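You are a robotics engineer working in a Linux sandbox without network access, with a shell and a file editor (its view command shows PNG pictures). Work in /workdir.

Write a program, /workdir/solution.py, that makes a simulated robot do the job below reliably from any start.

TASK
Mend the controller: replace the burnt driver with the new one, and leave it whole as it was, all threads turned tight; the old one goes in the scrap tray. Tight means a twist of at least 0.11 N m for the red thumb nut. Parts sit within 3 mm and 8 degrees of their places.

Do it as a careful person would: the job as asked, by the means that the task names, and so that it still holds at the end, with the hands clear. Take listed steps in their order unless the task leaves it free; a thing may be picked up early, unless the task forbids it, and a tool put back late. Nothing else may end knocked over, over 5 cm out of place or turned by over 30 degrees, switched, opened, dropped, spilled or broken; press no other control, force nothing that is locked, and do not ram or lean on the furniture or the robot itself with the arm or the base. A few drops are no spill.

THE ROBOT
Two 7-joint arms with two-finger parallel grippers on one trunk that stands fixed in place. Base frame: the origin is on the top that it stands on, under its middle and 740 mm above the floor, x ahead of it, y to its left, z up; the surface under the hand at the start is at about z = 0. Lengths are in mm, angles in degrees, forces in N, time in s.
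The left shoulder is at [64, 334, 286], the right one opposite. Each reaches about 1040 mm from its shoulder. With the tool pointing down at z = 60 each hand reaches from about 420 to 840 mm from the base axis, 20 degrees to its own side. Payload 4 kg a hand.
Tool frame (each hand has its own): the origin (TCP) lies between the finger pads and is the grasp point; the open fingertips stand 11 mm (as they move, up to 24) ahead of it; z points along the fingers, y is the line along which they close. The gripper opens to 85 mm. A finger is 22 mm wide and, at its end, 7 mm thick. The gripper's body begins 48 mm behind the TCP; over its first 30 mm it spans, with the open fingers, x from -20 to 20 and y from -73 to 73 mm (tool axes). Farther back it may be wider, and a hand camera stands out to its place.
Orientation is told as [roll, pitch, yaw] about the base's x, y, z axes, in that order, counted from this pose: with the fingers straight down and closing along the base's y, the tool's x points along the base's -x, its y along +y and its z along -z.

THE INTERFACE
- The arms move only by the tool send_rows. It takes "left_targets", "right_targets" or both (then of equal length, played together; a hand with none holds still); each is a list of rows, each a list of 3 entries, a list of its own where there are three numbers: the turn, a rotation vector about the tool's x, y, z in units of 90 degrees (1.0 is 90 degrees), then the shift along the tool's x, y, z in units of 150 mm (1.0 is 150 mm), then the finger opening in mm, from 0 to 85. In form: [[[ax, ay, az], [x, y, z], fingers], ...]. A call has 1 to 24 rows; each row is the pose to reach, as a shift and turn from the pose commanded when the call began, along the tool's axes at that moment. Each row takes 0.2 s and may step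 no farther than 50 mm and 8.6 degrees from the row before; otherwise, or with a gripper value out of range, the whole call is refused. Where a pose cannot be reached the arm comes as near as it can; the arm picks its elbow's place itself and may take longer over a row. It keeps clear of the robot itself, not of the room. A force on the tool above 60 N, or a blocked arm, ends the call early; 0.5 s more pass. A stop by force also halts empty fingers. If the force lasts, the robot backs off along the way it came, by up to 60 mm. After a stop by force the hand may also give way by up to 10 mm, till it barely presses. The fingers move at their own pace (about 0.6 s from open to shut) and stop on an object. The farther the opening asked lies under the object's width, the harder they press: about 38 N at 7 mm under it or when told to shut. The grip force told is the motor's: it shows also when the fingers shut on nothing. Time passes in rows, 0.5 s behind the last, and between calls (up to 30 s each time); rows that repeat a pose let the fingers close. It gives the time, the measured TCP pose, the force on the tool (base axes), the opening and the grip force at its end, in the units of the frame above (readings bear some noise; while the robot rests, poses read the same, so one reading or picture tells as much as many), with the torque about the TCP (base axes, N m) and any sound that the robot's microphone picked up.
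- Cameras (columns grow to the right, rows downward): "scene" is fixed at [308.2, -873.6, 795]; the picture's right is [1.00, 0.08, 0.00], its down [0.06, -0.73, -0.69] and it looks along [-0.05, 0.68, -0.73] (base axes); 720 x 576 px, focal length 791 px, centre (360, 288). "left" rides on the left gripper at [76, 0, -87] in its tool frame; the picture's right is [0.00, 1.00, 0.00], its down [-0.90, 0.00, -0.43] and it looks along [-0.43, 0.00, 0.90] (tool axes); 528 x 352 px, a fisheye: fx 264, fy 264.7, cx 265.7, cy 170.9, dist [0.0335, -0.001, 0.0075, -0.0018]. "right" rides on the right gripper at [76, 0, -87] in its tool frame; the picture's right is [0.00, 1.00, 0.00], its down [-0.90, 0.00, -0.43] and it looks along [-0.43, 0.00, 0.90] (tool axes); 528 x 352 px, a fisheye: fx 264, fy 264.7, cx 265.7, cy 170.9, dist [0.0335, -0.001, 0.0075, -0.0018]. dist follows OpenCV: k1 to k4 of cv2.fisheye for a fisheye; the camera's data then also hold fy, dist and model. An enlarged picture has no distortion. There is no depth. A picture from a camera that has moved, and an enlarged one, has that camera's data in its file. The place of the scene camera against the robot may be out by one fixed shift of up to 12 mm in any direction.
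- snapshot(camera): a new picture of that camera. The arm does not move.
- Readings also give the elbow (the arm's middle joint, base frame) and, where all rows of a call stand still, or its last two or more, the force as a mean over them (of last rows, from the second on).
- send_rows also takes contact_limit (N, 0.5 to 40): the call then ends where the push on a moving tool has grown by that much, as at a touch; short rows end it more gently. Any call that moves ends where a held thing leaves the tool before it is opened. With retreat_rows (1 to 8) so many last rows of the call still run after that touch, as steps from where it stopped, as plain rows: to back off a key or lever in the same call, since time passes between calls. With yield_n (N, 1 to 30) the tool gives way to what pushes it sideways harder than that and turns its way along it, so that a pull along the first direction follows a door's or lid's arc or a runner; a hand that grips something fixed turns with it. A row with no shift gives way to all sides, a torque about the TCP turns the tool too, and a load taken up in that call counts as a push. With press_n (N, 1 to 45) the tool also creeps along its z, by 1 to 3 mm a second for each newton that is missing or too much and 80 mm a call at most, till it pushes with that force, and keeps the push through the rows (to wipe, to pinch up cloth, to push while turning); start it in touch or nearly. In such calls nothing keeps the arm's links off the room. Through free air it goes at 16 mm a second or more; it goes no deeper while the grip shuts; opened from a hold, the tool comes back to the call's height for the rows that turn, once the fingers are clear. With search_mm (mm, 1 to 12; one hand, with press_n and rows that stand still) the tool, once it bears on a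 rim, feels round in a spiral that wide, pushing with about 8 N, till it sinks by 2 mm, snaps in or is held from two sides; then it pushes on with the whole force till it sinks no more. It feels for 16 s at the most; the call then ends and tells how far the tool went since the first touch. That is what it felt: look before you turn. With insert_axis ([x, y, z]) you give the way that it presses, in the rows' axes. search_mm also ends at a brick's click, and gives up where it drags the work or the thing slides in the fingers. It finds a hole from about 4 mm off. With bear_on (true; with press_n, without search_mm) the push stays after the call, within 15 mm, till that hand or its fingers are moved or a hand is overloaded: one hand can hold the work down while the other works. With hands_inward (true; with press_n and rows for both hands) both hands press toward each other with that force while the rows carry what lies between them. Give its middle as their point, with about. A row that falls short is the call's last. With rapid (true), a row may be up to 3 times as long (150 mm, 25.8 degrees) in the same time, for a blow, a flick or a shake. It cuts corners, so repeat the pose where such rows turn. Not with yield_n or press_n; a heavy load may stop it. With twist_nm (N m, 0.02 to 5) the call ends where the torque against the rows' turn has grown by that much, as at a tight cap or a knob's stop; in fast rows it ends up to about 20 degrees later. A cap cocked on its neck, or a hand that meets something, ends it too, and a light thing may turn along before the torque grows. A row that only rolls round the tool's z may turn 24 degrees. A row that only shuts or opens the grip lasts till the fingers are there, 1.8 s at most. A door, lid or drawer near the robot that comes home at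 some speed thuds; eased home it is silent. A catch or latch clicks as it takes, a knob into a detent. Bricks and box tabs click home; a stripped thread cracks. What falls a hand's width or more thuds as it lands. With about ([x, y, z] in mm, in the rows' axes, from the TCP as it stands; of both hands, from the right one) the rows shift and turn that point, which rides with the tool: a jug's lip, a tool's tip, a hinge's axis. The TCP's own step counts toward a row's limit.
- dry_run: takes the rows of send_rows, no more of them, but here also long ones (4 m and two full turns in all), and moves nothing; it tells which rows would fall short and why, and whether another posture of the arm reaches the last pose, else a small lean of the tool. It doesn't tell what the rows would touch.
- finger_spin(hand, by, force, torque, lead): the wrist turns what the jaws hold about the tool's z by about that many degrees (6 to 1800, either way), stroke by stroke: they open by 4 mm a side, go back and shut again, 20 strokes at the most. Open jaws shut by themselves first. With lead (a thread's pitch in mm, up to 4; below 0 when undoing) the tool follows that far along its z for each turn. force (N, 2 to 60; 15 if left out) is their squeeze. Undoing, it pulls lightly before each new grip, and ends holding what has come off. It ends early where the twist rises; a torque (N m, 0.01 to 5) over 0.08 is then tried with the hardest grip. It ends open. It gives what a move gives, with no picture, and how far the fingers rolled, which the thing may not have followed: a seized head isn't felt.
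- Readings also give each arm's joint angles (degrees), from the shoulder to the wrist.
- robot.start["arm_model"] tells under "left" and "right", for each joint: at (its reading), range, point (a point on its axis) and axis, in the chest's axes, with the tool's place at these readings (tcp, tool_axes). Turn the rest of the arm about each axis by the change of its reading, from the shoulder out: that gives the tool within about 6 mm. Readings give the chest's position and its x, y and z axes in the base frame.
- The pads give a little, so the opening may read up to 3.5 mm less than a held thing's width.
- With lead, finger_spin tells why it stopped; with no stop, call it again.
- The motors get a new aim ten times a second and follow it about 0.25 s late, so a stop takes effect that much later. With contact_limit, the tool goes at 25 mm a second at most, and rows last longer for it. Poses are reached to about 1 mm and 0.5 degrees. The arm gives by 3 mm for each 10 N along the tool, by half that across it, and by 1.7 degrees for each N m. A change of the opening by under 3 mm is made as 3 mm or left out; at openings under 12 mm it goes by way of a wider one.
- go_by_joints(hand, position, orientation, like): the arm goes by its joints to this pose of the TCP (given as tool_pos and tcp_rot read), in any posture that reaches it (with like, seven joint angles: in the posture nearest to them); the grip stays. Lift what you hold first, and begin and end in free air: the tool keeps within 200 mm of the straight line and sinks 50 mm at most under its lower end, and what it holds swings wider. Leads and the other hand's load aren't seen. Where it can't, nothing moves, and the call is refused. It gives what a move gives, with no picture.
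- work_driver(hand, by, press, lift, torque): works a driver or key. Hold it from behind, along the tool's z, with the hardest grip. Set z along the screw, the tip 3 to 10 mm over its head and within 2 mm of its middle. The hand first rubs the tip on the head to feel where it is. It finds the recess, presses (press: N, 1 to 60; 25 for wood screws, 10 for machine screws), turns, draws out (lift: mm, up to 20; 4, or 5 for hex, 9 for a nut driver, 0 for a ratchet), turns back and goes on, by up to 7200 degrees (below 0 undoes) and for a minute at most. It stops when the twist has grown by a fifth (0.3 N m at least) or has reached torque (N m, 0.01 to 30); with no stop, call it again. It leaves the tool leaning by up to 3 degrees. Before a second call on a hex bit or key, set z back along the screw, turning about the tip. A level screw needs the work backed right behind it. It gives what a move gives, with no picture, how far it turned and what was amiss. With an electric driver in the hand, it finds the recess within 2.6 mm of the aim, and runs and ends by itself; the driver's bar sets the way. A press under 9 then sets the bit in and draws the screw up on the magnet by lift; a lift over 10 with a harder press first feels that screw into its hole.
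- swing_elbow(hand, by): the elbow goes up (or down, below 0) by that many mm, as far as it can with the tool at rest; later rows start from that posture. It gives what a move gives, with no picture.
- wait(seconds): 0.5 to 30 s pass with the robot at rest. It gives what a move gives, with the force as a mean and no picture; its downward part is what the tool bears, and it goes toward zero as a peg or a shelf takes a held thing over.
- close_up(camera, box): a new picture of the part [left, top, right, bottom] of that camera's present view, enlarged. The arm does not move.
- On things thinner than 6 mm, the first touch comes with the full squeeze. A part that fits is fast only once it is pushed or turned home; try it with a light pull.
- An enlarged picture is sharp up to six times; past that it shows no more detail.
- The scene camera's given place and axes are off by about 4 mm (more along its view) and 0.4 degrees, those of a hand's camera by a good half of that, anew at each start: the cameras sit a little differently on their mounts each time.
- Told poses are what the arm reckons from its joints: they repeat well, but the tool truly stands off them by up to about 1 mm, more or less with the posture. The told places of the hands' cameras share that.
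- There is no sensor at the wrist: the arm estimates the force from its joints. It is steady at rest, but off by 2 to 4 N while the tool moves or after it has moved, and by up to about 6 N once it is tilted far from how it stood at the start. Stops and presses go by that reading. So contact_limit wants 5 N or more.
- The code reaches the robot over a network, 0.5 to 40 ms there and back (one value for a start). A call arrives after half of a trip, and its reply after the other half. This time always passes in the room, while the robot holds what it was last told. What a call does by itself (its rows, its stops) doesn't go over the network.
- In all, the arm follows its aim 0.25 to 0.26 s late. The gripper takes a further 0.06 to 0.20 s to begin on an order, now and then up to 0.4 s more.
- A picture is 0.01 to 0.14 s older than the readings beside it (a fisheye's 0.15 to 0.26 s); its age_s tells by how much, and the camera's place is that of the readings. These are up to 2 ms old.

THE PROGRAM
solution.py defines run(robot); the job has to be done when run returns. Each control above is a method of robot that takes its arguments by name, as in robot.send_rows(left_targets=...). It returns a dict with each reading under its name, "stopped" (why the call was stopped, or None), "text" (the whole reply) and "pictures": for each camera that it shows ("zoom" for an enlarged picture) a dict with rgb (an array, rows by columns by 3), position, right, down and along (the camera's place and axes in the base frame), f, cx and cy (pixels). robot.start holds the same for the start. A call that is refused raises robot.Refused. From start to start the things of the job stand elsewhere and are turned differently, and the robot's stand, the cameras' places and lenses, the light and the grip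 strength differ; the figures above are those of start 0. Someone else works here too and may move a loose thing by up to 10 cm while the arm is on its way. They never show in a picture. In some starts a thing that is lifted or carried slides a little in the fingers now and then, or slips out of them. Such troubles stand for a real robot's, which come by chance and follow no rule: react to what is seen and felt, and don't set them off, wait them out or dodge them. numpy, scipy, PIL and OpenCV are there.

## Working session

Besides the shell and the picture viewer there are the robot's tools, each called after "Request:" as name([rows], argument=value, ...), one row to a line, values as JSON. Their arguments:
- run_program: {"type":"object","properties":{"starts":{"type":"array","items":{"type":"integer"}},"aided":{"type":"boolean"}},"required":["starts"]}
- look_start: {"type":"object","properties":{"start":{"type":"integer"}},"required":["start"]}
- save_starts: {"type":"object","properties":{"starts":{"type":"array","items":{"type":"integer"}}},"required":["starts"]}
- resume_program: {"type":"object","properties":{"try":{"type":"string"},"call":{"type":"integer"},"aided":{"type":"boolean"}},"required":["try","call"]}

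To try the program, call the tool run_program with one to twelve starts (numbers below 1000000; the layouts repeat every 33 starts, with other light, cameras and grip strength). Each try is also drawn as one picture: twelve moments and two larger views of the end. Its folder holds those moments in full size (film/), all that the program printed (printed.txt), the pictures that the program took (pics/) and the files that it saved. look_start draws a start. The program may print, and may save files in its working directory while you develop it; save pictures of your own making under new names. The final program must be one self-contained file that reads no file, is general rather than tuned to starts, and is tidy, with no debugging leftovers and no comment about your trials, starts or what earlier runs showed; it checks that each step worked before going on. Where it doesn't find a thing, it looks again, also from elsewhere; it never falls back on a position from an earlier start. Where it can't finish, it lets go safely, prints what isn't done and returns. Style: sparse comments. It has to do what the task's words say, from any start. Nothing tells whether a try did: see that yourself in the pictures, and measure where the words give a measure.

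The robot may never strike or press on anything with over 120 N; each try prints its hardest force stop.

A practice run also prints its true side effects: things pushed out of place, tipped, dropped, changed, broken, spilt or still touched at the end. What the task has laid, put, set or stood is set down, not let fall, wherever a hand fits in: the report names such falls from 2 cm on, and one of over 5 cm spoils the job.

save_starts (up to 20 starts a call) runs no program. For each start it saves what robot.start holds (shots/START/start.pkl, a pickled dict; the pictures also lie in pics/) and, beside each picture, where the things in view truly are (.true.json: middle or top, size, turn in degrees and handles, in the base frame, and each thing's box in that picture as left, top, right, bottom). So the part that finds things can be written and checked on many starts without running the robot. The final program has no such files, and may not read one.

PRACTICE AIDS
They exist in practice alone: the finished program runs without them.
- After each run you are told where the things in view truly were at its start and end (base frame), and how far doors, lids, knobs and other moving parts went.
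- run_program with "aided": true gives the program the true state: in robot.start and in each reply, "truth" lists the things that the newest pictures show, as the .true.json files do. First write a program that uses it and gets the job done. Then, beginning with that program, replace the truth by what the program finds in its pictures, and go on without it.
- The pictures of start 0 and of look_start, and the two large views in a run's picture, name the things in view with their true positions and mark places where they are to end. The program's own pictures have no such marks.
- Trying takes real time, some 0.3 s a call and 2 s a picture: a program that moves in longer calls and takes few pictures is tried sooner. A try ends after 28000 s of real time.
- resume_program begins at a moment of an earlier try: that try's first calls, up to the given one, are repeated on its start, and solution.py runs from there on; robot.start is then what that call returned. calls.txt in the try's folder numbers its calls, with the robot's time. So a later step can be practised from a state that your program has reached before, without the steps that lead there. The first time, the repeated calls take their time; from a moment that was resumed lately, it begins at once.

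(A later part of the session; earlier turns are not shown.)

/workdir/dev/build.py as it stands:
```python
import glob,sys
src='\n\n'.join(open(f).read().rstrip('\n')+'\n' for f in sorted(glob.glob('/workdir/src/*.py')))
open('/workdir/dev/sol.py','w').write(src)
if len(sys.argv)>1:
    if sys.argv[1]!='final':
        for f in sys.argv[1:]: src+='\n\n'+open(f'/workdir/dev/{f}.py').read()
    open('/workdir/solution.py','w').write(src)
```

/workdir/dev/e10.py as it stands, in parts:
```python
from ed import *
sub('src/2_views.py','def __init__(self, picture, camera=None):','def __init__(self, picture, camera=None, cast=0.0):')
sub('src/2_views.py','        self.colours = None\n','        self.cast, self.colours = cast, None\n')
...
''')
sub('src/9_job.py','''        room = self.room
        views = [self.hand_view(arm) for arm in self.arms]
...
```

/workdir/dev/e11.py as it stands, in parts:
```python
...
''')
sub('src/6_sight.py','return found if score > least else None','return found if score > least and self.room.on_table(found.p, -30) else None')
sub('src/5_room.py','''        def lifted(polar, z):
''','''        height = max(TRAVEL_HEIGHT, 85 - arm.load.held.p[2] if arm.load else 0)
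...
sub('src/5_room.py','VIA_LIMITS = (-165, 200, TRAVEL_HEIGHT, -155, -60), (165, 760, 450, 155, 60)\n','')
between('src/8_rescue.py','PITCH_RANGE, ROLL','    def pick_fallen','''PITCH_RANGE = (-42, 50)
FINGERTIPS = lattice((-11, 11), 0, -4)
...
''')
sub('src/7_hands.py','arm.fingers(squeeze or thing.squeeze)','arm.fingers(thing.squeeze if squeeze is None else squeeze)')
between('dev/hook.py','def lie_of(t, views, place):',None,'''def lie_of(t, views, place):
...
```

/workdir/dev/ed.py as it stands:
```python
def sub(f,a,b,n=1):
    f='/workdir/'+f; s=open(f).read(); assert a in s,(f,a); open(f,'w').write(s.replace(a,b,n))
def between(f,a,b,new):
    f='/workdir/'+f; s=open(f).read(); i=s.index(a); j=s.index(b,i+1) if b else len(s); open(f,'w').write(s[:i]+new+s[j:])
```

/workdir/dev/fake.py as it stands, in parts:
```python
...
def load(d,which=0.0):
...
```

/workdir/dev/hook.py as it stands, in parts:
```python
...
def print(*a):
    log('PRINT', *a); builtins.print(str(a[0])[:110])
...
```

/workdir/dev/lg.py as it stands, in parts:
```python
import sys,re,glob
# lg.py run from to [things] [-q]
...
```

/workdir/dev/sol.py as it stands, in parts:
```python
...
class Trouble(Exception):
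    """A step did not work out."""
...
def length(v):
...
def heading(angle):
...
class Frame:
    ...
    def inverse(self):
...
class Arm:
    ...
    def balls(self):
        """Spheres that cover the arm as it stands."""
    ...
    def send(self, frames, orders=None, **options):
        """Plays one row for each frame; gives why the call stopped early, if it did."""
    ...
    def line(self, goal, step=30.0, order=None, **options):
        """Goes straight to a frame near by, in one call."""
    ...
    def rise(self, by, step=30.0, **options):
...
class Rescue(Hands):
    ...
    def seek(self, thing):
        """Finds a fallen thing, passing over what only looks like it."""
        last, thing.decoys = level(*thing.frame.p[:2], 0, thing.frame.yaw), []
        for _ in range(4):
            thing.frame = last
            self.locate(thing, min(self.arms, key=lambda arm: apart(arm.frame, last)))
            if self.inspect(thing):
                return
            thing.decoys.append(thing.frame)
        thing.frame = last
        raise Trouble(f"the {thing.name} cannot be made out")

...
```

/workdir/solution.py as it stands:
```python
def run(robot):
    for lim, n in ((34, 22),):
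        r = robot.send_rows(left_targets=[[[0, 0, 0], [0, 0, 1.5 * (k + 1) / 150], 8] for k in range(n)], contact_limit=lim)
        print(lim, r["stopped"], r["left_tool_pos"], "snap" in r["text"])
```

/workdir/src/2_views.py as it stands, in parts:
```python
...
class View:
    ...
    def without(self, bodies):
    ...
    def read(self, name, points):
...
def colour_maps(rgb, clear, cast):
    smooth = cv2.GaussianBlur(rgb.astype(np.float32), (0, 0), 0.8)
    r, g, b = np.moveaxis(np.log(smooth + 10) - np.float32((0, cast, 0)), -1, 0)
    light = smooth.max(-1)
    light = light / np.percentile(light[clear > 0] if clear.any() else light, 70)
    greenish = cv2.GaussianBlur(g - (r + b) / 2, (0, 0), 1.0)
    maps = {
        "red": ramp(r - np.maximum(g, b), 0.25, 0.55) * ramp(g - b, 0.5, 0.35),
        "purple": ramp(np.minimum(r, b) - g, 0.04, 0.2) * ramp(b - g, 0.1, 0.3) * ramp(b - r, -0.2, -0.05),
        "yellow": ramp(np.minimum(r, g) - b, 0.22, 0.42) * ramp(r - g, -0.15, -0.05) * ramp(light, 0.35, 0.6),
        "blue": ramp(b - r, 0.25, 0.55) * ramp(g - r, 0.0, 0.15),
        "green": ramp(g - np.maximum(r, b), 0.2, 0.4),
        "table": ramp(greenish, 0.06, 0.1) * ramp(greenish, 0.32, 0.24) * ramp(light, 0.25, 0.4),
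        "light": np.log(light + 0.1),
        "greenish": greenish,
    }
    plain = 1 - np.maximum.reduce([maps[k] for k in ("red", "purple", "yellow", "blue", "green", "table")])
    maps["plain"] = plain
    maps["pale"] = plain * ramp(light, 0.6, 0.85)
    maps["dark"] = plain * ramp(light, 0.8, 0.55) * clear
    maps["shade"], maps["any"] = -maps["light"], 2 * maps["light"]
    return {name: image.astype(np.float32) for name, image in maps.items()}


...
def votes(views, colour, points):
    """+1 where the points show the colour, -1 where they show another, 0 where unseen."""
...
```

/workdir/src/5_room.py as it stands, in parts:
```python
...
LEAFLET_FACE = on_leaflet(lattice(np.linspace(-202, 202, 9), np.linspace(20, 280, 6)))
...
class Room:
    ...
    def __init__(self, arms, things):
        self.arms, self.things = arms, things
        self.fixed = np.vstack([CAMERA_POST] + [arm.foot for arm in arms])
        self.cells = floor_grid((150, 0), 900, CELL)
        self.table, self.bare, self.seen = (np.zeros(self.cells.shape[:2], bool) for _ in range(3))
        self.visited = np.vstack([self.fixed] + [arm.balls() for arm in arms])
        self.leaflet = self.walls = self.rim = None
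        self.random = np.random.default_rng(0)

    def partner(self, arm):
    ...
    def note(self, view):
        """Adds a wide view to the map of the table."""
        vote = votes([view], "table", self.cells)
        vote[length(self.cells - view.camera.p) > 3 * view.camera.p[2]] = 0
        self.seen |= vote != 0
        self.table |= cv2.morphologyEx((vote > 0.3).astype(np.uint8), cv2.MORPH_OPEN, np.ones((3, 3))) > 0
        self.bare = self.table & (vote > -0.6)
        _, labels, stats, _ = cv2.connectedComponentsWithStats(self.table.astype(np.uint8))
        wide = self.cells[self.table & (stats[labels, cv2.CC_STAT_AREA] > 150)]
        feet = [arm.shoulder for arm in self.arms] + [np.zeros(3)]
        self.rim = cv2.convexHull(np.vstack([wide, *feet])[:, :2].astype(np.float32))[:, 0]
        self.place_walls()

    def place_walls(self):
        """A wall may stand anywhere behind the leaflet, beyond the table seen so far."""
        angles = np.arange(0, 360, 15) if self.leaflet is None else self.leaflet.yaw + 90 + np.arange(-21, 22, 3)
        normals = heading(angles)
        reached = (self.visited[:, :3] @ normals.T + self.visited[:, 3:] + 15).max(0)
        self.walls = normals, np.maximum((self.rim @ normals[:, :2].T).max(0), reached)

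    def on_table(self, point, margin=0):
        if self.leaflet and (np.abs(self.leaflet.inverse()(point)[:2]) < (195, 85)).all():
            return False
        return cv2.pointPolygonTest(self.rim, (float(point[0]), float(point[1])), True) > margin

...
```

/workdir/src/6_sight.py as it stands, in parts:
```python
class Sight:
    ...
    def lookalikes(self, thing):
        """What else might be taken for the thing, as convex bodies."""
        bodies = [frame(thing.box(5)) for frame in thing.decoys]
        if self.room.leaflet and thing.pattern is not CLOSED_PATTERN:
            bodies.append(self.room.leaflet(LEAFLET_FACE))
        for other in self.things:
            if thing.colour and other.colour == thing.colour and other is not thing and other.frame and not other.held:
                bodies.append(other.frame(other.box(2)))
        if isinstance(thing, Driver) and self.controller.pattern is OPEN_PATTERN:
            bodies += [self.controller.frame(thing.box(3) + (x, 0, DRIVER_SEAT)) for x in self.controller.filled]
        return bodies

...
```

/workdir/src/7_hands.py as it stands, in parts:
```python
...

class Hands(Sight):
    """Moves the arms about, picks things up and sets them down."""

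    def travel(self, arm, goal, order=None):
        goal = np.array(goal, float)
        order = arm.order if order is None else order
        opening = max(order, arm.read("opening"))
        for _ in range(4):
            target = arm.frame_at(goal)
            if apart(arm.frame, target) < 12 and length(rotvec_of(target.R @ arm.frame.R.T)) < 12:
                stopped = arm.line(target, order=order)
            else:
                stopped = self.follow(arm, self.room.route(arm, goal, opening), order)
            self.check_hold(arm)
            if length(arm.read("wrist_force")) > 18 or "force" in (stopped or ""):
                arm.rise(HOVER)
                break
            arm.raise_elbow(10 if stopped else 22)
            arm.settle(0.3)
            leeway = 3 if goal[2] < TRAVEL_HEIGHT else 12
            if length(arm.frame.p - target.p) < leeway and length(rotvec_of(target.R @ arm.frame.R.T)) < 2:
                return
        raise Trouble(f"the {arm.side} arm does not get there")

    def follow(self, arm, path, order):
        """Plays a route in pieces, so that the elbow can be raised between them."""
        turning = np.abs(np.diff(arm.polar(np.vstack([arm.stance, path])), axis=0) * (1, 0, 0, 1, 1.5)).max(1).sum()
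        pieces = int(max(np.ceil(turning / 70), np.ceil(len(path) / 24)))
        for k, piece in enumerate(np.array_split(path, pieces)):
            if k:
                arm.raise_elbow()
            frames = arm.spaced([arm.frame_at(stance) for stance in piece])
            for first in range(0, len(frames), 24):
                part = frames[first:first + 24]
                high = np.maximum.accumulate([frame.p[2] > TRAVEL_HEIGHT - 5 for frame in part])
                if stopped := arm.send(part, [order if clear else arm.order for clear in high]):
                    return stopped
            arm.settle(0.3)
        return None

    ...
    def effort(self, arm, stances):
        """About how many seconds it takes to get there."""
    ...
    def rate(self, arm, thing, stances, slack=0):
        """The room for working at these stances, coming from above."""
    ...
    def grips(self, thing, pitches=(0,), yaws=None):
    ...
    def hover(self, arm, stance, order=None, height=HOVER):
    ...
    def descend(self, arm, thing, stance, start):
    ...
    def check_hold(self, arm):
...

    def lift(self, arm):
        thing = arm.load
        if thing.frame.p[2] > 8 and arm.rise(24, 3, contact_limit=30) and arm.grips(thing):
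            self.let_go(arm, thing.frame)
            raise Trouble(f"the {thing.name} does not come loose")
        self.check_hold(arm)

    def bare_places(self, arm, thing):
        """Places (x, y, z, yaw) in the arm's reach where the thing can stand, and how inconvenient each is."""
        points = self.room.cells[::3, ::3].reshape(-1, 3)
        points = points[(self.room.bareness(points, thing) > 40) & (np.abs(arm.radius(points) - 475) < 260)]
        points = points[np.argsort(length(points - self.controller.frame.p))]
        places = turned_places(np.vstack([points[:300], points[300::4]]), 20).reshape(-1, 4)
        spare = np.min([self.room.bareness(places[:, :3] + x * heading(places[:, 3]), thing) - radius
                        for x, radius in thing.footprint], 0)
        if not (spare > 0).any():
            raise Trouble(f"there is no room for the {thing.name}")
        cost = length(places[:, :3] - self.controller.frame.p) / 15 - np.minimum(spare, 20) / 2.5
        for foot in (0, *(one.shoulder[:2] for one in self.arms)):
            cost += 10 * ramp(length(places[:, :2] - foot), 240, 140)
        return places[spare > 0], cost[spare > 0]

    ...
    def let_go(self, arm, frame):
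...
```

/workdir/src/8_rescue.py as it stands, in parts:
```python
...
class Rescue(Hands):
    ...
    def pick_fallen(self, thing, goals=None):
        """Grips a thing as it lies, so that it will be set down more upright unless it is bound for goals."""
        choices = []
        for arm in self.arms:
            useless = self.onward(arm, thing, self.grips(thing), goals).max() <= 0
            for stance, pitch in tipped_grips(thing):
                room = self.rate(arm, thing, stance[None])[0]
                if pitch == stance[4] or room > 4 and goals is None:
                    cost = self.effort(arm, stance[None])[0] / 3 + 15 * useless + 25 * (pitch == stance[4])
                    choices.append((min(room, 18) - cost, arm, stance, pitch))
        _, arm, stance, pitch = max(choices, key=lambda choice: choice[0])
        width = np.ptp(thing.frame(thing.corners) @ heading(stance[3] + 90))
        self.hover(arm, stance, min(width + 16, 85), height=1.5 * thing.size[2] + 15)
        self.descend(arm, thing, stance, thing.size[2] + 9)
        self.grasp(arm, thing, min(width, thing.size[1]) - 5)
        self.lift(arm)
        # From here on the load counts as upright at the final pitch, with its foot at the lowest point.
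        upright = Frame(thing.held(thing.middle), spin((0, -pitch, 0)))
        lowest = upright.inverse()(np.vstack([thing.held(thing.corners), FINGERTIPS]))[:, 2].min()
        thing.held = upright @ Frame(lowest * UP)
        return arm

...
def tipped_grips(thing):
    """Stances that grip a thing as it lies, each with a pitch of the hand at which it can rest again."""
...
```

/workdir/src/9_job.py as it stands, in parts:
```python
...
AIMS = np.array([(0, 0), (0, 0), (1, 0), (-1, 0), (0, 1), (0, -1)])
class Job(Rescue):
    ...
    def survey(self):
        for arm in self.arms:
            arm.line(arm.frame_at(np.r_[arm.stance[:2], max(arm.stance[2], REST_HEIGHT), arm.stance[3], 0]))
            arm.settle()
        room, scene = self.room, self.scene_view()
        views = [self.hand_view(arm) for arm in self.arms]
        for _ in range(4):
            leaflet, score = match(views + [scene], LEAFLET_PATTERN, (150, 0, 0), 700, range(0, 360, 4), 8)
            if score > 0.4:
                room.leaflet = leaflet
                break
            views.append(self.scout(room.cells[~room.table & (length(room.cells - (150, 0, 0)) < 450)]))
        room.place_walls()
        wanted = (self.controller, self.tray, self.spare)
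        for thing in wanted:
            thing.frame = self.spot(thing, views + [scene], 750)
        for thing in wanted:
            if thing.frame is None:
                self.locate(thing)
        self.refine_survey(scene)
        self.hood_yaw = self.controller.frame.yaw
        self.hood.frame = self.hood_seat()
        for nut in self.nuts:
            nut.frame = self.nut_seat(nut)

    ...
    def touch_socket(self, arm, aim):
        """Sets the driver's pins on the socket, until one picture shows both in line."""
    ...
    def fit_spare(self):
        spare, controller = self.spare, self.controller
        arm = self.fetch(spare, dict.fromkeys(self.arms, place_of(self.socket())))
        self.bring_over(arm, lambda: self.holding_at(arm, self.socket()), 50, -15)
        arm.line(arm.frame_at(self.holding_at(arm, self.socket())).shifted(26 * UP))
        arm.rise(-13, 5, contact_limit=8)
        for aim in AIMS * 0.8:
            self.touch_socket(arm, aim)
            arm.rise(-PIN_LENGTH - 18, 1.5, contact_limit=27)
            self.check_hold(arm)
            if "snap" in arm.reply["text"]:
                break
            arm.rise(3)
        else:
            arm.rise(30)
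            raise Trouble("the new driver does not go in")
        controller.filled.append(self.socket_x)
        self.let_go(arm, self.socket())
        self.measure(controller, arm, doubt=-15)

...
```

```bash
cd /workdir; cp -r src bak/src_ctx7a; python3 - <<'E'
import sys; sys.path.insert(0,'dev')
from ed import *
sub('src/2_views.py','greenish = cv2.GaussianBlur(g - (r + b) / 2, (0, 0), 1.0)','greenish = cv2.GaussianBlur(g - np.maximum((r + b) / 2, r - 0.19), (0, 0), 1.0)')
sub('src/5_room.py','''        vote = votes([view], "table", self.cells)
''','''        vote = votes([view.without([self.leaflet(LEAFLET_FACE)] if self.leaflet else [])], "table", self.cells)
''')
sub('src/5_room.py','''        self.leaflet = self.walls = self.rim = None
''','''        self.leaflet = self.walls = self.rim = None
        self.bumps = []
''')
between('src/5_room.py','        reached = (self.visited','    def on_table','''        reached, *bumped = ((balls[:, :3] @ normals.T + balls[:, 3:]).max(0) for balls in (self.visited, *self.bumps))
        seen = np.min([(self.rim @ normals[:, :2].T).max(0)] + [extent - 30 for extent in bumped], 0)
        self.walls = normals, np.maximum(seen, reached + 15)

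    def note_bump(self, arm):
        """What an arm meets behind the leaflet is taken for a wall."""
        if self.leaflet and self.leaflet.inverse()(arm.frame.p)[1] > 0:
            self.bumps.append(arm.balls())
            self.place_walls()

''')
sub('src/9_job.py','''        room.place_walls()
''','''        room.table[:] = False
        for view in views + [scene]:
            room.note(view)
''')
sub('src/9_job.py','''        for aim in AIMS * 0.8:
            self.touch_socket(arm, aim)
            arm.rise(-PIN_LENGTH - 18, 1.5, contact_limit=27)
''','''        for count, aim in enumerate(AIMS * 0.8):
            self.touch_socket(arm, aim)
            arm.rise(-33, 1.5, contact_limit=34 if count else 29)
''')
sub('src/7_hands.py','''            if length(arm.read("wrist_force")) > 18 or "force" in (stopped or ""):
''','''            if length(arm.read("wrist_force")) > 18 or is_bump(stopped):
''')
sub('src/7_hands.py','''                if stopped := arm.send(part, [order if clear else arm.order for clear in high]):
                    return stopped
''','''                way = [arm.frame] + part
                stopped = arm.send(part, [order if clear else arm.order for clear in high])
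                if is_bump(stopped):
                    self.room.note_bump(arm)
                    arm.line(way[max(np.argmin([length(frame.p - arm.frame.p) for frame in way]) - 2, 0)])
                if stopped:
                    return stopped
''')
sub('src/7_hands.py','''class Hands(Sight):''','''def is_bump(stopped):
    return bool(stopped) and ("force" in stopped or "blocked" in stopped)


class Hands(Sight):''')
between('src/7_hands.py','    def lift(self, arm):','    def bare_places','''    def lift(self, arm):
        """Raises a load that sits on something, or that has fallen and so should be light."""
        thing = arm.load
        if thing.astray or thing.frame.p[2] > 8:
            if arm.rise(24, 3, contact_limit=6 if thing.astray else 30) and arm.grips(thing):
                self.let_go(arm, thing.frame)
                thing.decoys.append(thing.frame)
                raise Trouble(f"the {thing.name} does not come loose")
        self.check_hold(arm)

''')
sub('src/7_hands.py','''                thing.decoys.append(thing.frame)
''','')
sub('src/6_sight.py','''            bodies += [self.controller.frame(thing.box(3) + (x, 0, DRIVER_SEAT)) for x in self.controller.filled]
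''','''            sockets = SOCKETS_X if thing is self.burnt else self.controller.filled
            bodies += [self.controller.frame(thing.box(3) + (x, 0, DRIVER_SEAT)) for x in sockets]
''')
E
python3 dev/lg.py 032_start59 161 170 | cut -c1-150; grep -h "hood" -A3 runs/032_start56/log.txt | grep "rise/" | head -3 | cut -c1-170
```

```text
#161 close_up right 
  INSPECT burnt driver 179.4 133.5 26.9 tilt 179 yaw 137 true 202 112 34 tilt 3 yaw 137
#162 t364.0 follow/_dropping r9 p 190.9 145.8 129.8 r -0.1 0.0 -82.3 F -0.1 -0.8 -0.9 Tz 0.16 o42.4 g0.0
#163 t366.1 follow/_dropping r8 p 179.7 133.3 89.0 r -0.1 -0.1 -43.4 F -0.7 0.0 0.4 Tz 0.11 o42.4 g0.0
#164 t366.8 descend/_dropping r1 p 179.7 133.1 72.2 r -0.1 -0.1 -43.4 F -0.4 -0.6 0.2 Tz 0.21 o42.4 g0.1
#165 t369.0 descend/_dropping r8 c9 p 179.9 134.2 43.2 r 0.0 0.0 -43.3 F -2.3 -1.5 2.8 Tz 0.19 o42.4 g0.7
#166 t370.6 fingers/_dropping r1 p 179.8 134.0 45.2 r 0.0 0.1 -43.3 F -0.3 -4.0 7.8 Tz 0.2 o26.8 g23.4
#167 t372.7 rise/_dropping r8 c30 p 179.0 133.5 64.7 r -0.1 0.0 -43.3 F 0.3 -0.1 -15.1 Tz 0.11 o26.8 g23.2
#168 t375.7 follow/_dropping r8 p -20.5 115.0 129.6 r -0.2 -0.1 -30.0 F 1.3 0.0 -15.3 Tz 0.11 o26.8 g23.4
#169 snapshot right 
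#170 snapshot scene 
  match TRAY 47.5 327.0 0.0 y36.0 0.32
#117 t289.9 rise/_dropping l8 {'contact_limit': 30} p 177.5 -202.5 82.0 r -0.2 -0.2 95.0 F -1.0 1.0 -0.8 Tz -0.01 o55.9 g21.6 q 84 45 11 83 -9 53 15  
```

```bash
cd /workdir; python3 - <<'E'
import sys; sys.path.insert(0,'dev')
from ed import *
sub('src/7_hands.py','contact_limit=6 if thing.astray else 30','contact_limit=9 if thing.astray else 30')
between('src/8_rescue.py','            for stance, pitch in tipped_grips(thing):','        self.descend(arm, thing, stance, thing.size[2] + 9)','''            for (stance, pitch), aside in itertools.product(tipped_grips(thing), (0, -7, 7)):
                stance = stance + np.r_[aside * heading(stance[3]), 0, 0]
                room = self.rate(arm, thing, stance[None])[0]
                if pitch == stance[4] or room > 4 and goals is None and not aside:
                    cost = self.effort(arm, stance[None])[0] / 3 + 15 * useless + 25 * (pitch == stance[4])
                    choices.append((min(room, 18) + 3 * min(room, 0) - cost - abs(aside), arm, stance, pitch))
        _, arm, stance, pitch = max(choices, key=lambda choice: choice[0])
        width = np.ptp(thing.frame(thing.corners) @ heading(stance[3] + 90))
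        self.hover(arm, stance, min(1.1 * width + 9, 85), height=1.5 * thing.size[2] + 15)
''')
E
cat dev/fake.py | head -80; cat dev/hook.py | sed -n 1,55p
```

```text
"""Offline planner test: perfect arm and sight, from a state saved after the survey."""
import sys,time,glob; sys.path.insert(0,'/workdir/dev')
from ov import *
import sol
class FR:
    class Refused(Exception): pass
    clock=0
def reply(a):
    f=a.frame; m,top,_=a.elbow_circle(f(WRIST*UP)); r=dict(a.reply); s=a.side
    r.update({s+'_tool_pos':f(TCP),s+'_tcp_rot':Rotation.from_matrix(f.R).as_euler('xyz',degrees=True),s+'_elbow':m+top,s+'_opening':a.order,'stopped':None,'text':'snap pop',s+'_wrist_force':[0,0,0],s+'_wrist_torque':[0,0,0]}); a.reply=r
def send(a,frames,orders=None,**o):
    assert len(frames)<=24
    a.frame=frames[-1]; a.order=(orders or [a.order])[-1]; FR.clock+=.2*len(frames)+.5; reply(a)
    return 'twist' if 'twist_nm' in o and a.frame.p[2]<62.7 else None
Arm.send=send; Arm.grips=lambda a,t: True; Arm.raise_elbow=lambda *a: None
class Fake(Job):
    def scene_view(s): pass
    def hand_view(s,a): pass
    def calibrate(s,a): pass
    def measure(s,*a,**k): return True
    def measure_held(s,*a,**k): return True
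    def locate(s,*a): pass
    def spot(s,*a): pass
    def measure_both(s,*a): pass
    def find_stud(s,arm,seat): return seat.p
    def holds_fast(s,*a): return True
    def nip_up(s,*a): return True
    def touch_socket(s,arm,aim): pass
    def find_burnt(s): s.look_at_controller(s.arms,[[(45,0)]]); s.socket_x=s.which
    def lower(s,arm,frame,*a,**k): arm.line(arm.frame_at(s.holding_at(arm,frame))); return 0
    def let_go(s,arm,frame):
        s.moves.append(f'{arm.load.name[:1]}{arm.side[0].upper()}({arm.frame.p[0]:.0f},{arm.frame.p[1]:.0f})'); Job.let_go(s,arm,frame)
def load(d,which=0.0):
    fs=sorted(glob.glob(f'/workdir/runs/{d}/state_*.pkl'),key=lambda f:int(f.split('_')[-1][:-4]))
    o=state(fs[1]); FR.start=pickle.load(open(f'/workdir/shots/{int(d.split("start")[1])%33}/start.pkl','rb')); j=Fake(FR); j.which=which; j.moves=[]
    for a,b in zip(j.arms,o.arms):
        for k in ('frame','reply','order','mount'): setattr(a,k,getattr(b,k))
    for a,b in zip(j.things,o.things): a.frame=b.frame
    for k in ('table','bare','seen','leaflet','walls','rim'): setattr(j.room,k,getattr(o.room,k))
    j.hood_yaw=j.controller.frame.yaw; j.hood.frame=j.hood_seat()
    return j
def sim(j,verbose=False):
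    FR.clock=0; t=time.process_time()
    for name,step in j.steps()[1:]:
        try: step()
        except Trouble as e:
            if verbose: raise
            return f'FAIL {name}: {e} '+' '.join(j.moves)
    return f'ok {FR.clock:.0f}s cpu {time.process_time()-t:.0f} '+' '.join(j.moves)
if __name__=='__main__':
    for d in sys.argv[1:]: print(d,sim(load(d)),flush=True)
import pickle, traceback, builtins, time, os
_S = {'n': 0, 'truth': None, 'step': ''}
def log(*a):
    with open('log.txt', 'a') as f: builtins.print(*a, file=f)
def print(*a):
    log('PRINT', *a); builtins.print(str(a[0])[:110])
def _f(v, n=1): return ' '.join(f'{x:.{n}f}' for x in v)
def _fr(f): return 'None' if f is None else f'{_f(f.p)} y{f.yaw:.1f} t{f.tilt:.1f}'
_N = {'plotter controller': 'C', 'fan hood': 'H', 'driver': 'D', 'burnt driver': 'B', 'red thumb nut': 'N', 'scrap tray': 'T', 'leaflet': 'L'}
class Proxy:
    def __init__(s, r): s.r = r; s.start = r.start; s.Refused = r.Refused
    def __getattr__(s, name):
        def call(**k):
            try: r = getattr(s.r, name)(**k)
            except s.r.Refused as e: log('REFUSED', name, e); raise
            _S['n'] += 1
            h = k.get('hand') or ('left' if 'left_targets' in k else 'right' if 'right_targets' in k else None)
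            fs = [f.name for f in traceback.extract_stack()[:-1] if f.name not in ('call', 'send', 'line', 'w', '<lambda>')][-2:]
            if h:
                o = {a: b for a, b in k.items() if not a.endswith('targets') and a != 'hand'}
                extra = ' '.join(l for l in r['text'].split('\n') if not l.startswith(('left', 'right', 'chest', 'clock', 'stopped', 'truth')))[:150]
                log(f"#{_S['n']} t{r['clock']} {'/'.join(fs)} {h[0]}{len(k.get(h + '_targets', []))} {o or ''} p {_f(r[h + '_tool_pos'])} r {_f(r[h + '_tcp_rot'])} F {_f(r[h + '_wrist_force'])} Tz {r[h + '_wrist_torque'][2]} o{r[h + '_opening']} g{r[h + '_finger_force']} q {_f(r[h + '_joint angles'], 0)}", ('STOP ' + r['stopped'][:130]) if r['stopped'] else '', extra)
            else:
                _S['truth'] = r.get('truth')
                log(f"#{_S['n']} t{r.get('clock')} {'/'.join(fs)} {name} {k.get('camera')}", 'TRUE', ' | '.join(f"{_N[t['name']]} {_f(t['centre'], 0)} y{t['yaw']:.0f} t{t['tilt']}" for t in r.get('truth') or [] if 'centre' in t and t['name'] in _N))
            return r
        return call
def _wrap(cls, name, after):
    old = getattr(cls, name)
    def w(*a, **k):
        r = old(*a, **k); after(r, *a); return r
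    setattr(cls, name, w)
def _keep(v):
    if not hasattr(v, 'n'): v.n = _S['n']; v.truth = _S['truth']
def _dump(v, **k):
    os.makedirs('v', exist_ok=True)
    d = dict(v.__dict__); d['colours'] = None; d['clear'] = cv2.imencode('.png', v.clear.astype(np.uint8))[1]; d['rgb'] = cv2.imencode('.png', v.rgb)[1]; d['camera'] = (v.camera.p, v.camera.R)
    pickle.dump((d, k), open(f'v/{v.n:04d}_{k["kind"]}.pkl', 'wb'))
_wrap(View, '__init__', lambda r, v, *a: (_keep(v), _S.update(view=v)))
_fit = fit
def fit(view, parts, guess, *a, **k):
    r = _fit(view, parts, guess, *a, **k); view.best = max(getattr(view, 'best', 0), r[1]); return r
_match = match
def match(views, pattern, *a, **k):
    r = _match(views, pattern, *a, **k); a[1] == 60 and pattern is FALLEN_HOOD_PATTERN or log('   match', [n for n, p in globals().items() if p is pattern][0], _fr(r[0]), f'{r[1]:.2f}'); return r
_pr = lambda f: None if f is None else (f.p, f.R)
def _meas(r, s, t, arm, *a):
    v = _S['view']; log('   MEASURE', t.name, r, _fr(t.frame), f'share {v.best:.2f}')
    _dump(v, kind=t.name.split()[0] + ('open' if t.pattern is OPEN_PATTERN else ''), frame=_pr(t.frame), hand=_pr(arm.frame), side=arm.side, ok=r, filled=list(s.controller.filled), step=_S['step'])
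def _held(r, s, arm, *a):
    v = _S['view']; t = arm.load; f = arm.frame @ t.held; c = f(t.size * UP / 2)
    tt = sorted([x for x in v.truth or [] if 'centre' in x and abs(x['size'][2] - t.size[2]) < 1], key=lambda x: length(x['centre'] - c))
    log('   HELD', t.name, r, _f(stance_of(t.held.inverse())), f'share {v.best:.2f}', *([f"err {_f((c - tt[0]['centre']) @ arm.frame.R)} tt{tt[0]['tilt']}"] if tt else []))
    _dump(v, kind='held' + t.name.split()[0], frame=_pr(f), hand=_pr(arm.frame), side=arm.side, ok=r, ctl=_pr(s.controller.frame), filled=list(s.controller.filled))
def _cal(r, s, arm):
```

```bash
cd /workdir; python3 dev/build.py hook; cd dev; (python3 fake.py $(cat A.txt) $(cat B.txt) > /tmp/fake.txt 2>&1 &) ; sleep 20; cat /tmp/fake.txt
```

```text
027_start0 ok 433s cpu 7 tL(240,-54) tL(366,-162) hL(492,-252) bL(339,-300) nR(209,-173) hL(210,-176)
```

Request:
run_program(starts=[66,67,68,69,70,71,73,74,75,76,84,89], aided=true)

```text
start 66: the program ran to its end; ended at 794 s after 371 calls; force stops 0; side effects: none; picture: runs/034_start66/film.png
truly, at the start (base frame, mm): plotter controller middle [210.0, -173.0, 33.0], turned 11.0 degrees; fan hood middle [210.0, -173.0, 36.0], turned 11.0 degrees; driver middle [338.0, -408.0, 11.0], turned 57.0 degrees; red thumb nut middle [155.0, -183.0, 63.0], turned 11.0 degrees; red thumb nut middle [265.0, -163.0, 63.0], turned 11.0 degrees; scrap tray top [353.0, -318.0, 4.0], turned -45.0 degrees; leaflet middle [381.0, 38.0, 133.0], turned -41.0 degrees; spares holder middle [254.0, -403.0, 6.0], turned -45.0 degrees; scrap tray middle [353.0, -318.0, 14.0], turned -45.0 degrees
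truly, at the end (base frame, mm): plotter controller middle [214.0, -171.0, 33.0], turned 11.0 degrees; fan hood middle [215.0, -171.0, 36.0], turned 12.0 degrees; driver middle [183.0, -177.0, 34.0], turned 11.0 degrees; driver middle [246.0, -164.0, 34.0], turned 11.0 degrees; driver middle [215.0, -171.0, 32.0], turned 11.0 degrees; red thumb nut middle [160.0, -182.0, 63.0], turned 101.0 degrees; red thumb nut middle [269.0, -160.0, 63.0], turned -145.0 degrees; burnt driver middle [340.0, -308.0, 15.0], turned 30.0 degrees; scrap tray top [353.0, -318.0, 4.0], turned -45.0 degrees; leaflet middle [381.0, 38.0, 133.0], turned -41.0 degrees; scrap tray middle [353.0, -318.0, 14.0], turned -45.0 degrees; spares holder middle [254.0, -403.0, 6.0], turned -45.0 degrees
The controller is mended.

start 67: the program ran to its end; ended at 754 s after 389 calls; force stops 0; side effects: none; picture: runs/034_start67/film.png
truly, at the start (base frame, mm): plotter controller middle [90.0, -158.0, 33.0], turned 83.0 degrees; fan hood middle [90.0, -158.0, 36.0], turned 83.0 degrees; driver middle [5.0, 143.0, 11.0], turned 101.0 degrees; red thumb nut middle [84.0, -214.0, 63.0], turned 83.0 degrees; red thumb nut middle [97.0, -103.0, 63.0], turned 83.0 degrees; scrap tray top [181.0, 57.0, 4.0], turned 124.0 degrees
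truly, at the end (base frame, mm): plotter controller middle [90.0, -141.0, 33.0], turned 85.0 degrees; fan hood middle [91.0, -142.0, 36.0], turned 85.0 degrees; driver middle [87.0, -173.0, 34.0], turned 85.0 degrees; driver middle [93.0, -109.0, 34.0], turned 85.0 degrees; red thumb nut middle [85.0, -197.0, 63.0], turned -113.0 degrees; red thumb nut middle [95.0, -85.0, 63.0], turned -106.0 degrees; burnt driver middle [195.0, 38.0, 15.0], turned 120.0 degrees; scrap tray top [181.0, 57.0, 4.0], turned 124.0 degrees; scrap tray middle [181.0, 57.0, 14.0], turned 124.0 degrees; leaflet middle [-204.0, 135.0, 133.0], turned 103.0 degrees
The controller is mended.

start 68: the program ran to its end; ended at 701 s after 334 calls; force stops 0; side effects: none; picture: runs/034_start68/film.png
truly, at the start (base frame, mm): plotter controller middle [297.0, 413.0, 33.0], turned -115.0 degrees; fan hood middle [297.0, 413.0, 36.0], turned -115.0 degrees; driver middle [250.0, 174.0, 11.0], turned -141.0 degrees; red thumb nut middle [321.0, 463.0, 63.0], turned -115.0 degrees; red thumb nut middle [273.0, 362.0, 63.0], turned -115.0 degrees; scrap tray top [156.0, 125.0, 4.0], turned 115.0 degrees; leaflet middle [388.0, 79.0, 133.0], turned -130.0 degrees; scrap tray middle [156.0, 125.0, 14.0], turned 115.0 degrees
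truly, at the end (base frame, mm): plotter controller middle [297.0, 413.0, 33.0], turned -116.0 degrees; fan hood middle [296.0, 413.0, 36.0], turned -116.0 degrees; driver middle [283.0, 384.0, 34.0], turned -116.0 degrees; driver middle [297.0, 413.0, 32.0], turned -116.0 degrees; red thumb nut middle [321.0, 463.0, 63.0], turned -37.0 degrees; red thumb nut middle [273.0, 362.0, 63.0], turned -51.0 degrees; burnt driver middle [163.0, 108.0, 15.0], turned -180.0 degrees; scrap tray top [156.0, 125.0, 4.0], turned 115.0 degrees; leaflet middle [388.0, 79.0, 133.0], turned -130.0 degrees; scrap tray middle [156.0, 125.0, 14.0], turned 115.0 degrees; spares holder middle [21.0, 170.0, 6.0], turned -135.0 degrees
The controller is mended.

start 69: the program ran to its end; ended at 755 s after 383 calls; force stops 0; side effects: none; picture: runs/034_start69/film.png
truly, at the start (base frame, mm): plotter controller middle [199.0, -236.0, 33.0], turned -77.0 degrees; fan hood middle [199.0, -236.0, 36.0], turned -77.0 degrees; driver middle [276.0, -358.0, 11.0], turned -27.0 degrees; red thumb nut middle [186.0, -182.0, 63.0], turned -77.0 degrees; red thumb nut middle [211.0, -291.0, 63.0], turned -77.0 degrees; scrap tray top [404.0, -403.0, 4.0], turned 115.0 degrees; leaflet middle [371.0, -123.0, 133.0], turned -46.0 degrees; spares holder middle [325.0, -474.0, 6.0], turned -45.0 degrees; scrap tray middle [404.0, -403.0, 14.0], turned 115.0 degrees
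truly, at the end (base frame, mm): plotter controller middle [199.0, -237.0, 33.0], turned -78.0 degrees; fan hood middle [199.0, -236.0, 36.0], turned -78.0 degrees; driver middle [199.0, -237.0, 32.0], turned -78.0 degrees; red thumb nut middle [187.0, -182.0, 63.0], turned -53.0 degrees; red thumb nut middle [210.0, -291.0, 63.0], turned 133.0 degrees; burnt driver middle [416.0, -419.0, 15.0], turned 180.0 degrees; scrap tray top [404.0, -403.0, 4.0], turned 115.0 degrees; leaflet middle [372.0, -121.0, 133.0], turned -46.0 degrees
find the parts: the right arm does not get there
The controller is mended.

start 70: the program ran to its end; ended at 660 s after 338 calls; force stops 0; side effects: none; picture: runs/034_start70/film.png
truly, at the start (base frame, mm): plotter controller middle [132.0, 133.0, 33.0], turned -163.0 degrees; fan hood middle [132.0, 133.0, 36.0], turned -163.0 degrees; driver middle [157.0, 38.0, 11.0], turned 28.0 degrees; red thumb nut middle [186.0, 149.0, 63.0], turned -163.0 degrees; red thumb nut middle [79.0, 117.0, 63.0], turned -163.0 degrees; scrap tray top [225.0, -75.0, 4.0], turned -90.0 degrees; leaflet middle [472.0, 164.0, 133.0], turned -77.0 degrees; scrap tray middle [225.0, -75.0, 14.0], turned -90.0 degrees
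truly, at the end (base frame, mm): plotter controller middle [134.0, 130.0, 33.0], turned -163.0 degrees; fan hood middle [134.0, 130.0, 36.0], turned -163.0 degrees; driver middle [134.0, 130.0, 32.0], turned -163.0 degrees; red thumb nut middle [188.0, 146.0, 63.0], turned 24.0 degrees; red thumb nut middle [80.0, 114.0, 63.0], turned -29.0 degrees; burnt driver middle [221.0, -56.0, 15.0], turned -180.0 degrees; scrap tray top [225.0, -75.0, 4.0], turned -90.0 degrees; spares holder middle [95.0, -65.0, 6.0], turned -90.0 degrees; scrap tray middle [225.0, -75.0, 14.0], turned -90.0 degrees
The controller is mended.

start 71: the program ran to its end; ended at 676 s after 352 calls; force stops 0; side effects: none; picture: runs/034_start71/film.png
truly, at the start (base frame, mm): plotter controller middle [325.0, 298.0, 33.0], turned -75.0 degrees; fan hood middle [325.0, 298.0, 36.0], turned -75.0 degrees; driver middle [238.0, 150.0, 11.0], turned -130.0 degrees; red thumb nut middle [310.0, 352.0, 63.0], turned -75.0 degrees; red thumb nut middle [339.0, 243.0, 63.0], turned -75.0 degrees; scrap tray top [128.0, 111.0, 4.0], turned -76.0 degrees; leaflet middle [468.0, 80.0, 133.0], turned -137.0 degrees; scrap tray middle [128.0, 111.0, 14.0], turned -76.0 degrees; spares holder middle [21.0, 170.0, 6.0], turned -135.0 degrees
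truly, at the end (base frame, mm): plotter controller middle [320.0, 301.0, 33.0], turned -77.0 degrees; fan hood middle [320.0, 301.0, 36.0], turned -77.0 degrees; driver middle [320.0, 301.0, 32.0], turned -77.0 degrees; red thumb nut middle [308.0, 355.0, 63.0], turned 77.0 degrees; red thumb nut middle [332.0, 246.0, 63.0], turned -39.0 degrees; burnt driver middle [131.0, 91.0, 15.0], turned -150.0 degrees; scrap tray top [128.0, 111.0, 4.0], turned -76.0 degrees; leaflet middle [468.0, 80.0, 133.0], turned -137.0 degrees
The controller is mended.

start 73: the program ran to its end; ended at 649 s after 339 calls; force stops 0; side effects: none; picture: runs/034_start73/film.png
truly, at the start (base frame, mm): plotter controller middle [136.0, -90.0, 33.0], turned 101.0 degrees; fan hood middle [136.0, -90.0, 36.0], turned 101.0 degrees; driver middle [133.0, 37.0, 11.0], turned 151.0 degrees; red thumb nut middle [147.0, -145.0, 63.0], turned 101.0 degrees; red thumb nut middle [126.0, -35.0, 63.0], turned 101.0 degrees; scrap tray top [50.0, 126.0, 4.0], turned -173.0 degrees; spares holder middle [155.0, 215.0, 6.0], turned 90.0 degrees
truly, at the end (base frame, mm): plotter controller middle [137.0, -88.0, 33.0], turned 103.0 degrees; fan hood middle [138.0, -88.0, 36.0], turned 103.0 degrees; red thumb nut middle [149.0, -143.0, 63.0], turned 12.0 degrees; red thumb nut middle [125.0, -34.0, 63.0], turned -128.0 degrees; burnt driver middle [51.0, 128.0, 15.0], turned 120.0 degrees; scrap tray top [50.0, 126.0, 4.0], turned -173.0 degrees; scrap tray middle [50.0, 126.0, 14.0], turned -173.0 degrees; leaflet middle [-212.0, -1.0, 133.0], turned 107.0 degrees; spares holder middle [155.0, 215.0, 6.0], turned 90.0 degrees
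The controller is mended.

start 74: the program ran to its end; ended at 657 s after 342 calls; force stops 0; side effects: none; picture: runs/034_start74/film.png
truly, at the start (base frame, mm): plotter controller middle [143.0, -44.0, 33.0], turned 104.0 degrees; fan hood middle [143.0, -44.0, 36.0], turned 104.0 degrees; driver middle [225.0, 201.0, 11.0], turned -91.0 degrees; red thumb nut middle [156.0, -98.0, 63.0], turned 104.0 degrees; red thumb nut middle [129.0, 10.0, 63.0], turned 104.0 degrees; scrap tray top [55.0, 150.0, 4.0], turned 2.0 degrees
truly, at the end (base frame, mm): plotter controller middle [147.0, -46.0, 33.0], turned 103.0 degrees; fan hood middle [147.0, -45.0, 36.0], turned 103.0 degrees; driver middle [147.0, -46.0, 32.0], turned 103.0 degrees; red thumb nut middle [160.0, -100.0, 63.0], turned 97.0 degrees; red thumb nut middle [134.0, 9.0, 63.0], turned -103.0 degrees; burnt driver middle [54.0, 149.0, 15.0], turned 120.0 degrees; scrap tray top [55.0, 150.0, 4.0], turned 2.0 degrees; scrap tray middle [55.0, 150.0, 14.0], turned 2.0 degrees; leaflet middle [-191.0, -75.0, 133.0], turned 90.0 degrees; spares holder middle [155.0, 215.0, 6.0], turned 90.0 degrees
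The controller is mended.

start 75: the program ran to its end; ended at 726 s after 346 calls; force stops 0; side effects: none; picture: runs/034_start75/film.png
truly, at the start (base frame, mm): plotter controller middle [269.0, -243.0, 33.0], turned -19.0 degrees; fan hood middle [269.0, -243.0, 36.0], turned -19.0 degrees; driver middle [189.0, -385.0, 11.0], turned -34.0 degrees; red thumb nut middle [216.0, -224.0, 63.0], turned -19.0 degrees; red thumb nut middle [322.0, -261.0, 63.0], turned -19.0 degrees; scrap tray top [393.0, -383.0, 4.0], turned -120.0 degrees; leaflet middle [451.0, -126.0, 133.0], turned -45.0 degrees; spares holder middle [325.0, -474.0, 6.0], turned -45.0 degrees; scrap tray middle [393.0, -383.0, 14.0], turned -120.0 degrees
truly, at the end (base frame, mm): plotter controller middle [268.0, -241.0, 33.0], turned -20.0 degrees; fan hood middle [268.0, -240.0, 36.0], turned -19.0 degrees; driver middle [268.0, -241.0, 33.0], turned -20.0 degrees; red thumb nut middle [215.0, -222.0, 63.0], turned 170.0 degrees; red thumb nut middle [321.0, -260.0, 63.0], turned 52.0 degrees; burnt driver middle [381.0, -403.0, 15.0], turned -60.0 degrees; scrap tray top [393.0, -383.0, 4.0], turned -120.0 degrees; leaflet middle [451.0, -126.0, 133.0], turned -45.0 degrees
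The controller is mended.

start 76: the program ran to its end; ended at 733 s after 391 calls; force stops 0; side effects: none; picture: runs/034_start76/film.png
truly, at the start (base frame, mm): plotter controller middle [184.0, -52.0, 33.0], turned 137.0 degrees; fan hood middle [184.0, -52.0, 36.0], turned 137.0 degrees; driver middle [22.0, -236.0, 11.0], turned -90.0 degrees; red thumb nut middle [225.0, -90.0, 63.0], turned 137.0 degrees; red thumb nut middle [143.0, -14.0, 63.0], turned 137.0 degrees; scrap tray top [25.0, 125.0, 4.0], turned 90.0 degrees; spares holder middle [155.0, 115.0, 6.0], turned 90.0 degrees; scrap tray middle [25.0, 125.0, 14.0], turned 90.0 degrees
truly, at the end (base frame, mm): plotter controller middle [184.0, -51.0, 33.0], turned 136.0 degrees; fan hood middle [183.0, -51.0, 36.0], turned 137.0 degrees; driver middle [184.0, -51.0, 32.0], turned 136.0 degrees; red thumb nut middle [224.0, -90.0, 63.0], turned 35.0 degrees; red thumb nut middle [143.0, -13.0, 63.0], turned -95.0 degrees; burnt driver middle [23.0, 127.0, 15.0], turned -180.0 degrees; scrap tray top [25.0, 125.0, 4.0], turned 90.0 degrees; spares holder middle [155.0, 115.0, 6.0], turned 90.0 degrees; scrap tray middle [25.0, 125.0, 14.0], turned 90.0 degrees
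The controller is mended.

start 84: the program ran to its end; ended at 717 s after 365 calls; force stops 0; side effects: none; picture: runs/034_start84/film.png
truly, at the start (base frame, mm): plotter controller middle [276.0, -201.0, 33.0], turned -59.0 degrees; fan hood middle [276.0, -201.0, 36.0], turned -59.0 degrees; driver middle [458.0, -424.0, 11.0], turned -5.0 degrees; red thumb nut middle [247.0, -153.0, 63.0], turned -59.0 degrees; red thumb nut middle [306.0, -249.0, 63.0], turned -59.0 degrees; scrap tray top [192.0, -351.0, 4.0], turned 130.0 degrees; leaflet middle [419.0, -28.0, 133.0], turned -56.0 degrees; spares holder middle [325.0, -474.0, 6.0], turned -45.0 degrees; scrap tray middle [192.0, -351.0, 14.0], turned 130.0 degrees
truly, at the end (base frame, mm): plotter controller middle [275.0, -202.0, 33.0], turned -58.0 degrees; fan hood middle [275.0, -201.0, 36.0], turned -57.0 degrees; driver middle [258.0, -175.0, 34.0], turned -58.0 degrees; driver middle [292.0, -229.0, 34.0], turned -58.0 degrees; driver middle [275.0, -202.0, 32.0], turned -58.0 degrees; red thumb nut middle [245.0, -154.0, 63.0], turned 95.0 degrees; red thumb nut middle [305.0, -249.0, 63.0], turned 52.0 degrees; burnt driver middle [204.0, -368.0, 15.0], turned -60.0 degrees; scrap tray top [192.0, -351.0, 4.0], turned 130.0 degrees; leaflet middle [419.0, -28.0, 133.0], turned -56.0 degrees
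The controller is mended.

start 89: the program ran to its end; ended at 753 s after 396 calls; force stops 0; side effects: none; picture: runs/034_start89/film.png
truly, at the start (base frame, mm): plotter controller middle [180.0, -202.0, 33.0], turned -86.0 degrees; fan hood middle [180.0, -202.0, 36.0], turned -86.0 degrees; driver middle [338.0, -328.0, 11.0], turned -111.0 degrees; red thumb nut middle [175.0, -146.0, 63.0], turned -86.0 degrees; red thumb nut middle [184.0, -257.0, 63.0], turned -86.0 degrees; scrap tray top [424.0, -389.0, 4.0], turned -45.0 degrees; leaflet middle [328.0, -31.0, 133.0], turned -52.0 degrees; spares holder middle [325.0, -474.0, 6.0], turned -45.0 degrees; scrap tray middle [424.0, -389.0, 14.0], turned -45.0 degrees
truly, at the end (base frame, mm): plotter controller middle [180.0, -201.0, 33.0], turned -87.0 degrees; fan hood middle [181.0, -201.0, 36.0], turned -87.0 degrees; driver middle [180.0, -201.0, 32.0], turned -87.0 degrees; red thumb nut middle [177.0, -145.0, 63.0], turned 27.0 degrees; red thumb nut middle [184.0, -257.0, 63.0], turned 57.0 degrees; burnt driver middle [409.0, -372.0, 15.0], turned -150.0 degrees; scrap tray top [424.0, -389.0, 4.0], turned -45.0 degrees; leaflet middle [328.0, -31.0, 133.0], turned -52.0 degrees
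The controller is mended.
```

```bash
cd /workdir; grep -c " ok " /tmp/fake.txt; grep -v " ok " /tmp/fake.txt; grep -l "leant\|stops so far" runs/034*/log.txt; python3 dev/lg.py 034_start69 0 22 L -q | cut -c1-210; grep -h -o "heard: [a-z]*" runs/034*/log.txt | sort | uniq -c; python3 -c "
import json,glob
print(json.load(open(glob.glob('shots/3/pics/*scene.true.json')[0])))" | cut -c1-700
```

```text
31
runs/034_start69/log.txt
===== find the parts
#1 t1.5 attempt/survey l4 p 538.6 -64.7 390.2 r -2.3 -2.5 0.1 F 1.7 -2.6 0.8 Tz 0.13 o85.2 g0.1 q 36 51 -30 13 26 114 137
#2 t2.4 attempt/survey r2 p 398.6 -601.2 390.9 r -0.1 -0.1 0.0 F 1.6 -2.0 -0.3 Tz -0.08 o85.2 g0.0 q -27 16 17 72 -5 92 -137
#3 snapshot scene L 371 -123 133 y-46 t0
#4 snapshot left L 371 -123 133 y-46 t0
#5 snapshot right L 371 -123 133 y-46 t0
  match LEAFLET 374.0 -80.0 0.0 y-48.0 0.34
#6 t5.8 travel/follow l4 p 465.6 -10.5 390.3 r -0.1 -0.3 0.0 F 1.5 -0.9 -1.7 Tz 0.0 o85.2 g0.1 q 26 35 -35 48 20 102 129
#7 t7.0 travel/raise_elbow l0 b250 p 466.1 -11.0 390.2 r 0.0 -0.1 0.0 F 0.4 -1.0 -1.0 Tz 0.1 o85.2 g0.0 q 30 34 -24 48 13 101 133
#8 t8.1 calibrate/fingers r1 p 398.6 -601.4 390.1 r 0.0 0.0 0.0 F 1.6 -2.0 -0.3 Tz -0.08 o21.6 g0.1 q -27 16 17 72 -5 92 -137
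#9 close_up right L 371 -123 133 y-46 t0
  CAL right True -74.7 0.5 107.8 0.86
#10 t12.2 travel/follow r15 p 465.4 -246.6 378.8 r 0.1 0.1 104.6 F 1.0 -1.5 -1.7 Tz -0.02 o21.6 g0.1 q 3 14 -11 77 3 89 -90
#11 t15.9 travel/follow r15 p 286.9 4.2 381.8 r -7.3 0.6 -159.4 F 1.8 0.2 -1.3 Tz 0.01 o21.6 g0.0 q 20 12 -39 82 2 83 -38 STOP stopped in row 15 (left hand): the arm was blocked (hand on the other arm
#12 t17.1 travel/follow r3 p 322.4 -29.9 374.4 r 1.1 2.8 -176.3 F -3.5 0.6 0.3 Tz 0.08 o21.6 g0.1 q 24 14 -35 81 11 87 -55 stops so far: 1
#13 t18.0 travel/rise r2 p 320.4 -30.9 400.2 r 2.1 1.0 -176.2 F -3.2 1.7 -18.0 Tz 0.09 o21.6 g0.0 q 25 15 -34 75 10 94 -55 stops so far: 1
PRINT find the parts: the right arm does not get there
#14 t18.7 attempt/survey l1 p 429.8 32.5 421.1 r 1.0 0.8 -2.0 F 6.3 1.2 13.8 Tz 0.28 o85.2 g0.0 q 26 26 -25 54 11 103 136 stops so far: 1
#15 t19.4 attempt/survey r1 p 320.1 -30.4 400.7 r 2.2 0.7 -176.4 F -3.6 0.3 -17.2 Tz 0.11 o21.6 g0.1 q 26 15 -34 75 10 94 -55 stops so far: 1
#16 snapshot scene L 371 -123 133 y-46 t0
#17 snapshot left L 371 -123 133 y-46 t0
#18 snapshot right L 371 -123 133 y-46 t0
  match LEAFLET -34.0 -209.5 0.0 y94.0 0.20
#19 t26.3 travel/follow r17 p 583.0 -421.2 394.3 r -1.3 -0.4 124.3 F 1.5 -0.2 -1.3 Tz -0.12 o21.6 g0.0 q -15 32 -9 48 4 100 -48 stops so far: 1
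#20 t27.6 calibrate/fingers l1 p 428.5 32.2 412.2 r 2.5 -1.1 -2.6 F 3.6 -1.0 -0.4 Tz 0.15 o22.4 g0.0 q 27 25 -25 57 13 101 135 stops so far: 1
#21 close_up left L 371 -123 133 y-46 t0
  CAL left True -75.8 -1.5 105.8 0.89
#22 t29.6 travel/follow l5 p 309.0 -60.1 388.7 r 0.2 -0.8 32.0 F 1.7 0.0 -0.8 Tz 0.17 o22.4 g0.0 q 45 22 -22 65 9 94 84 stops so far: 1
     12 heard: pop
     12 heard: snap
{'time_s': 0.0, 'things': [{'name': 'plotter controller', 'centre': [199.0, -236.0, 33.0], 'size': [156.0, 84.0, 66.0], 'yaw': -77.0, 'tilt': 0, 'foot_top_z': [0.0, 66.0], 'box': [341, 296, 415, 380]}, {'name': 'fan hood', 'centre': [199.0, -236.0, 36.0], 'size': [136.0, 56.0, 40.0], 'yaw': -77.0, 'tilt': 0, 'foot_top_z': [16.0, 56.0], 'box': [354, 275, 403, 366]}, {'name': 'driver', 'centre': [276.0, -358.0, 11.0], 'size': [21.0, 26.0, 22.0], 'yaw': -27.0, 'tilt': 0, 'foot_top_z': [0.0, 22.0], 'box': [409, 393, 438, 423]}, {'name': 'red thumb nut', 'centre': [186.0, -182.0, 63.0], 'size': [21.0, 21.0, 13.0], 'yaw': -77.0, 'tilt': 0, 'foot_top_z': [56.0, 69.0], 'box': [367, 267, 384, 282]}, 
```

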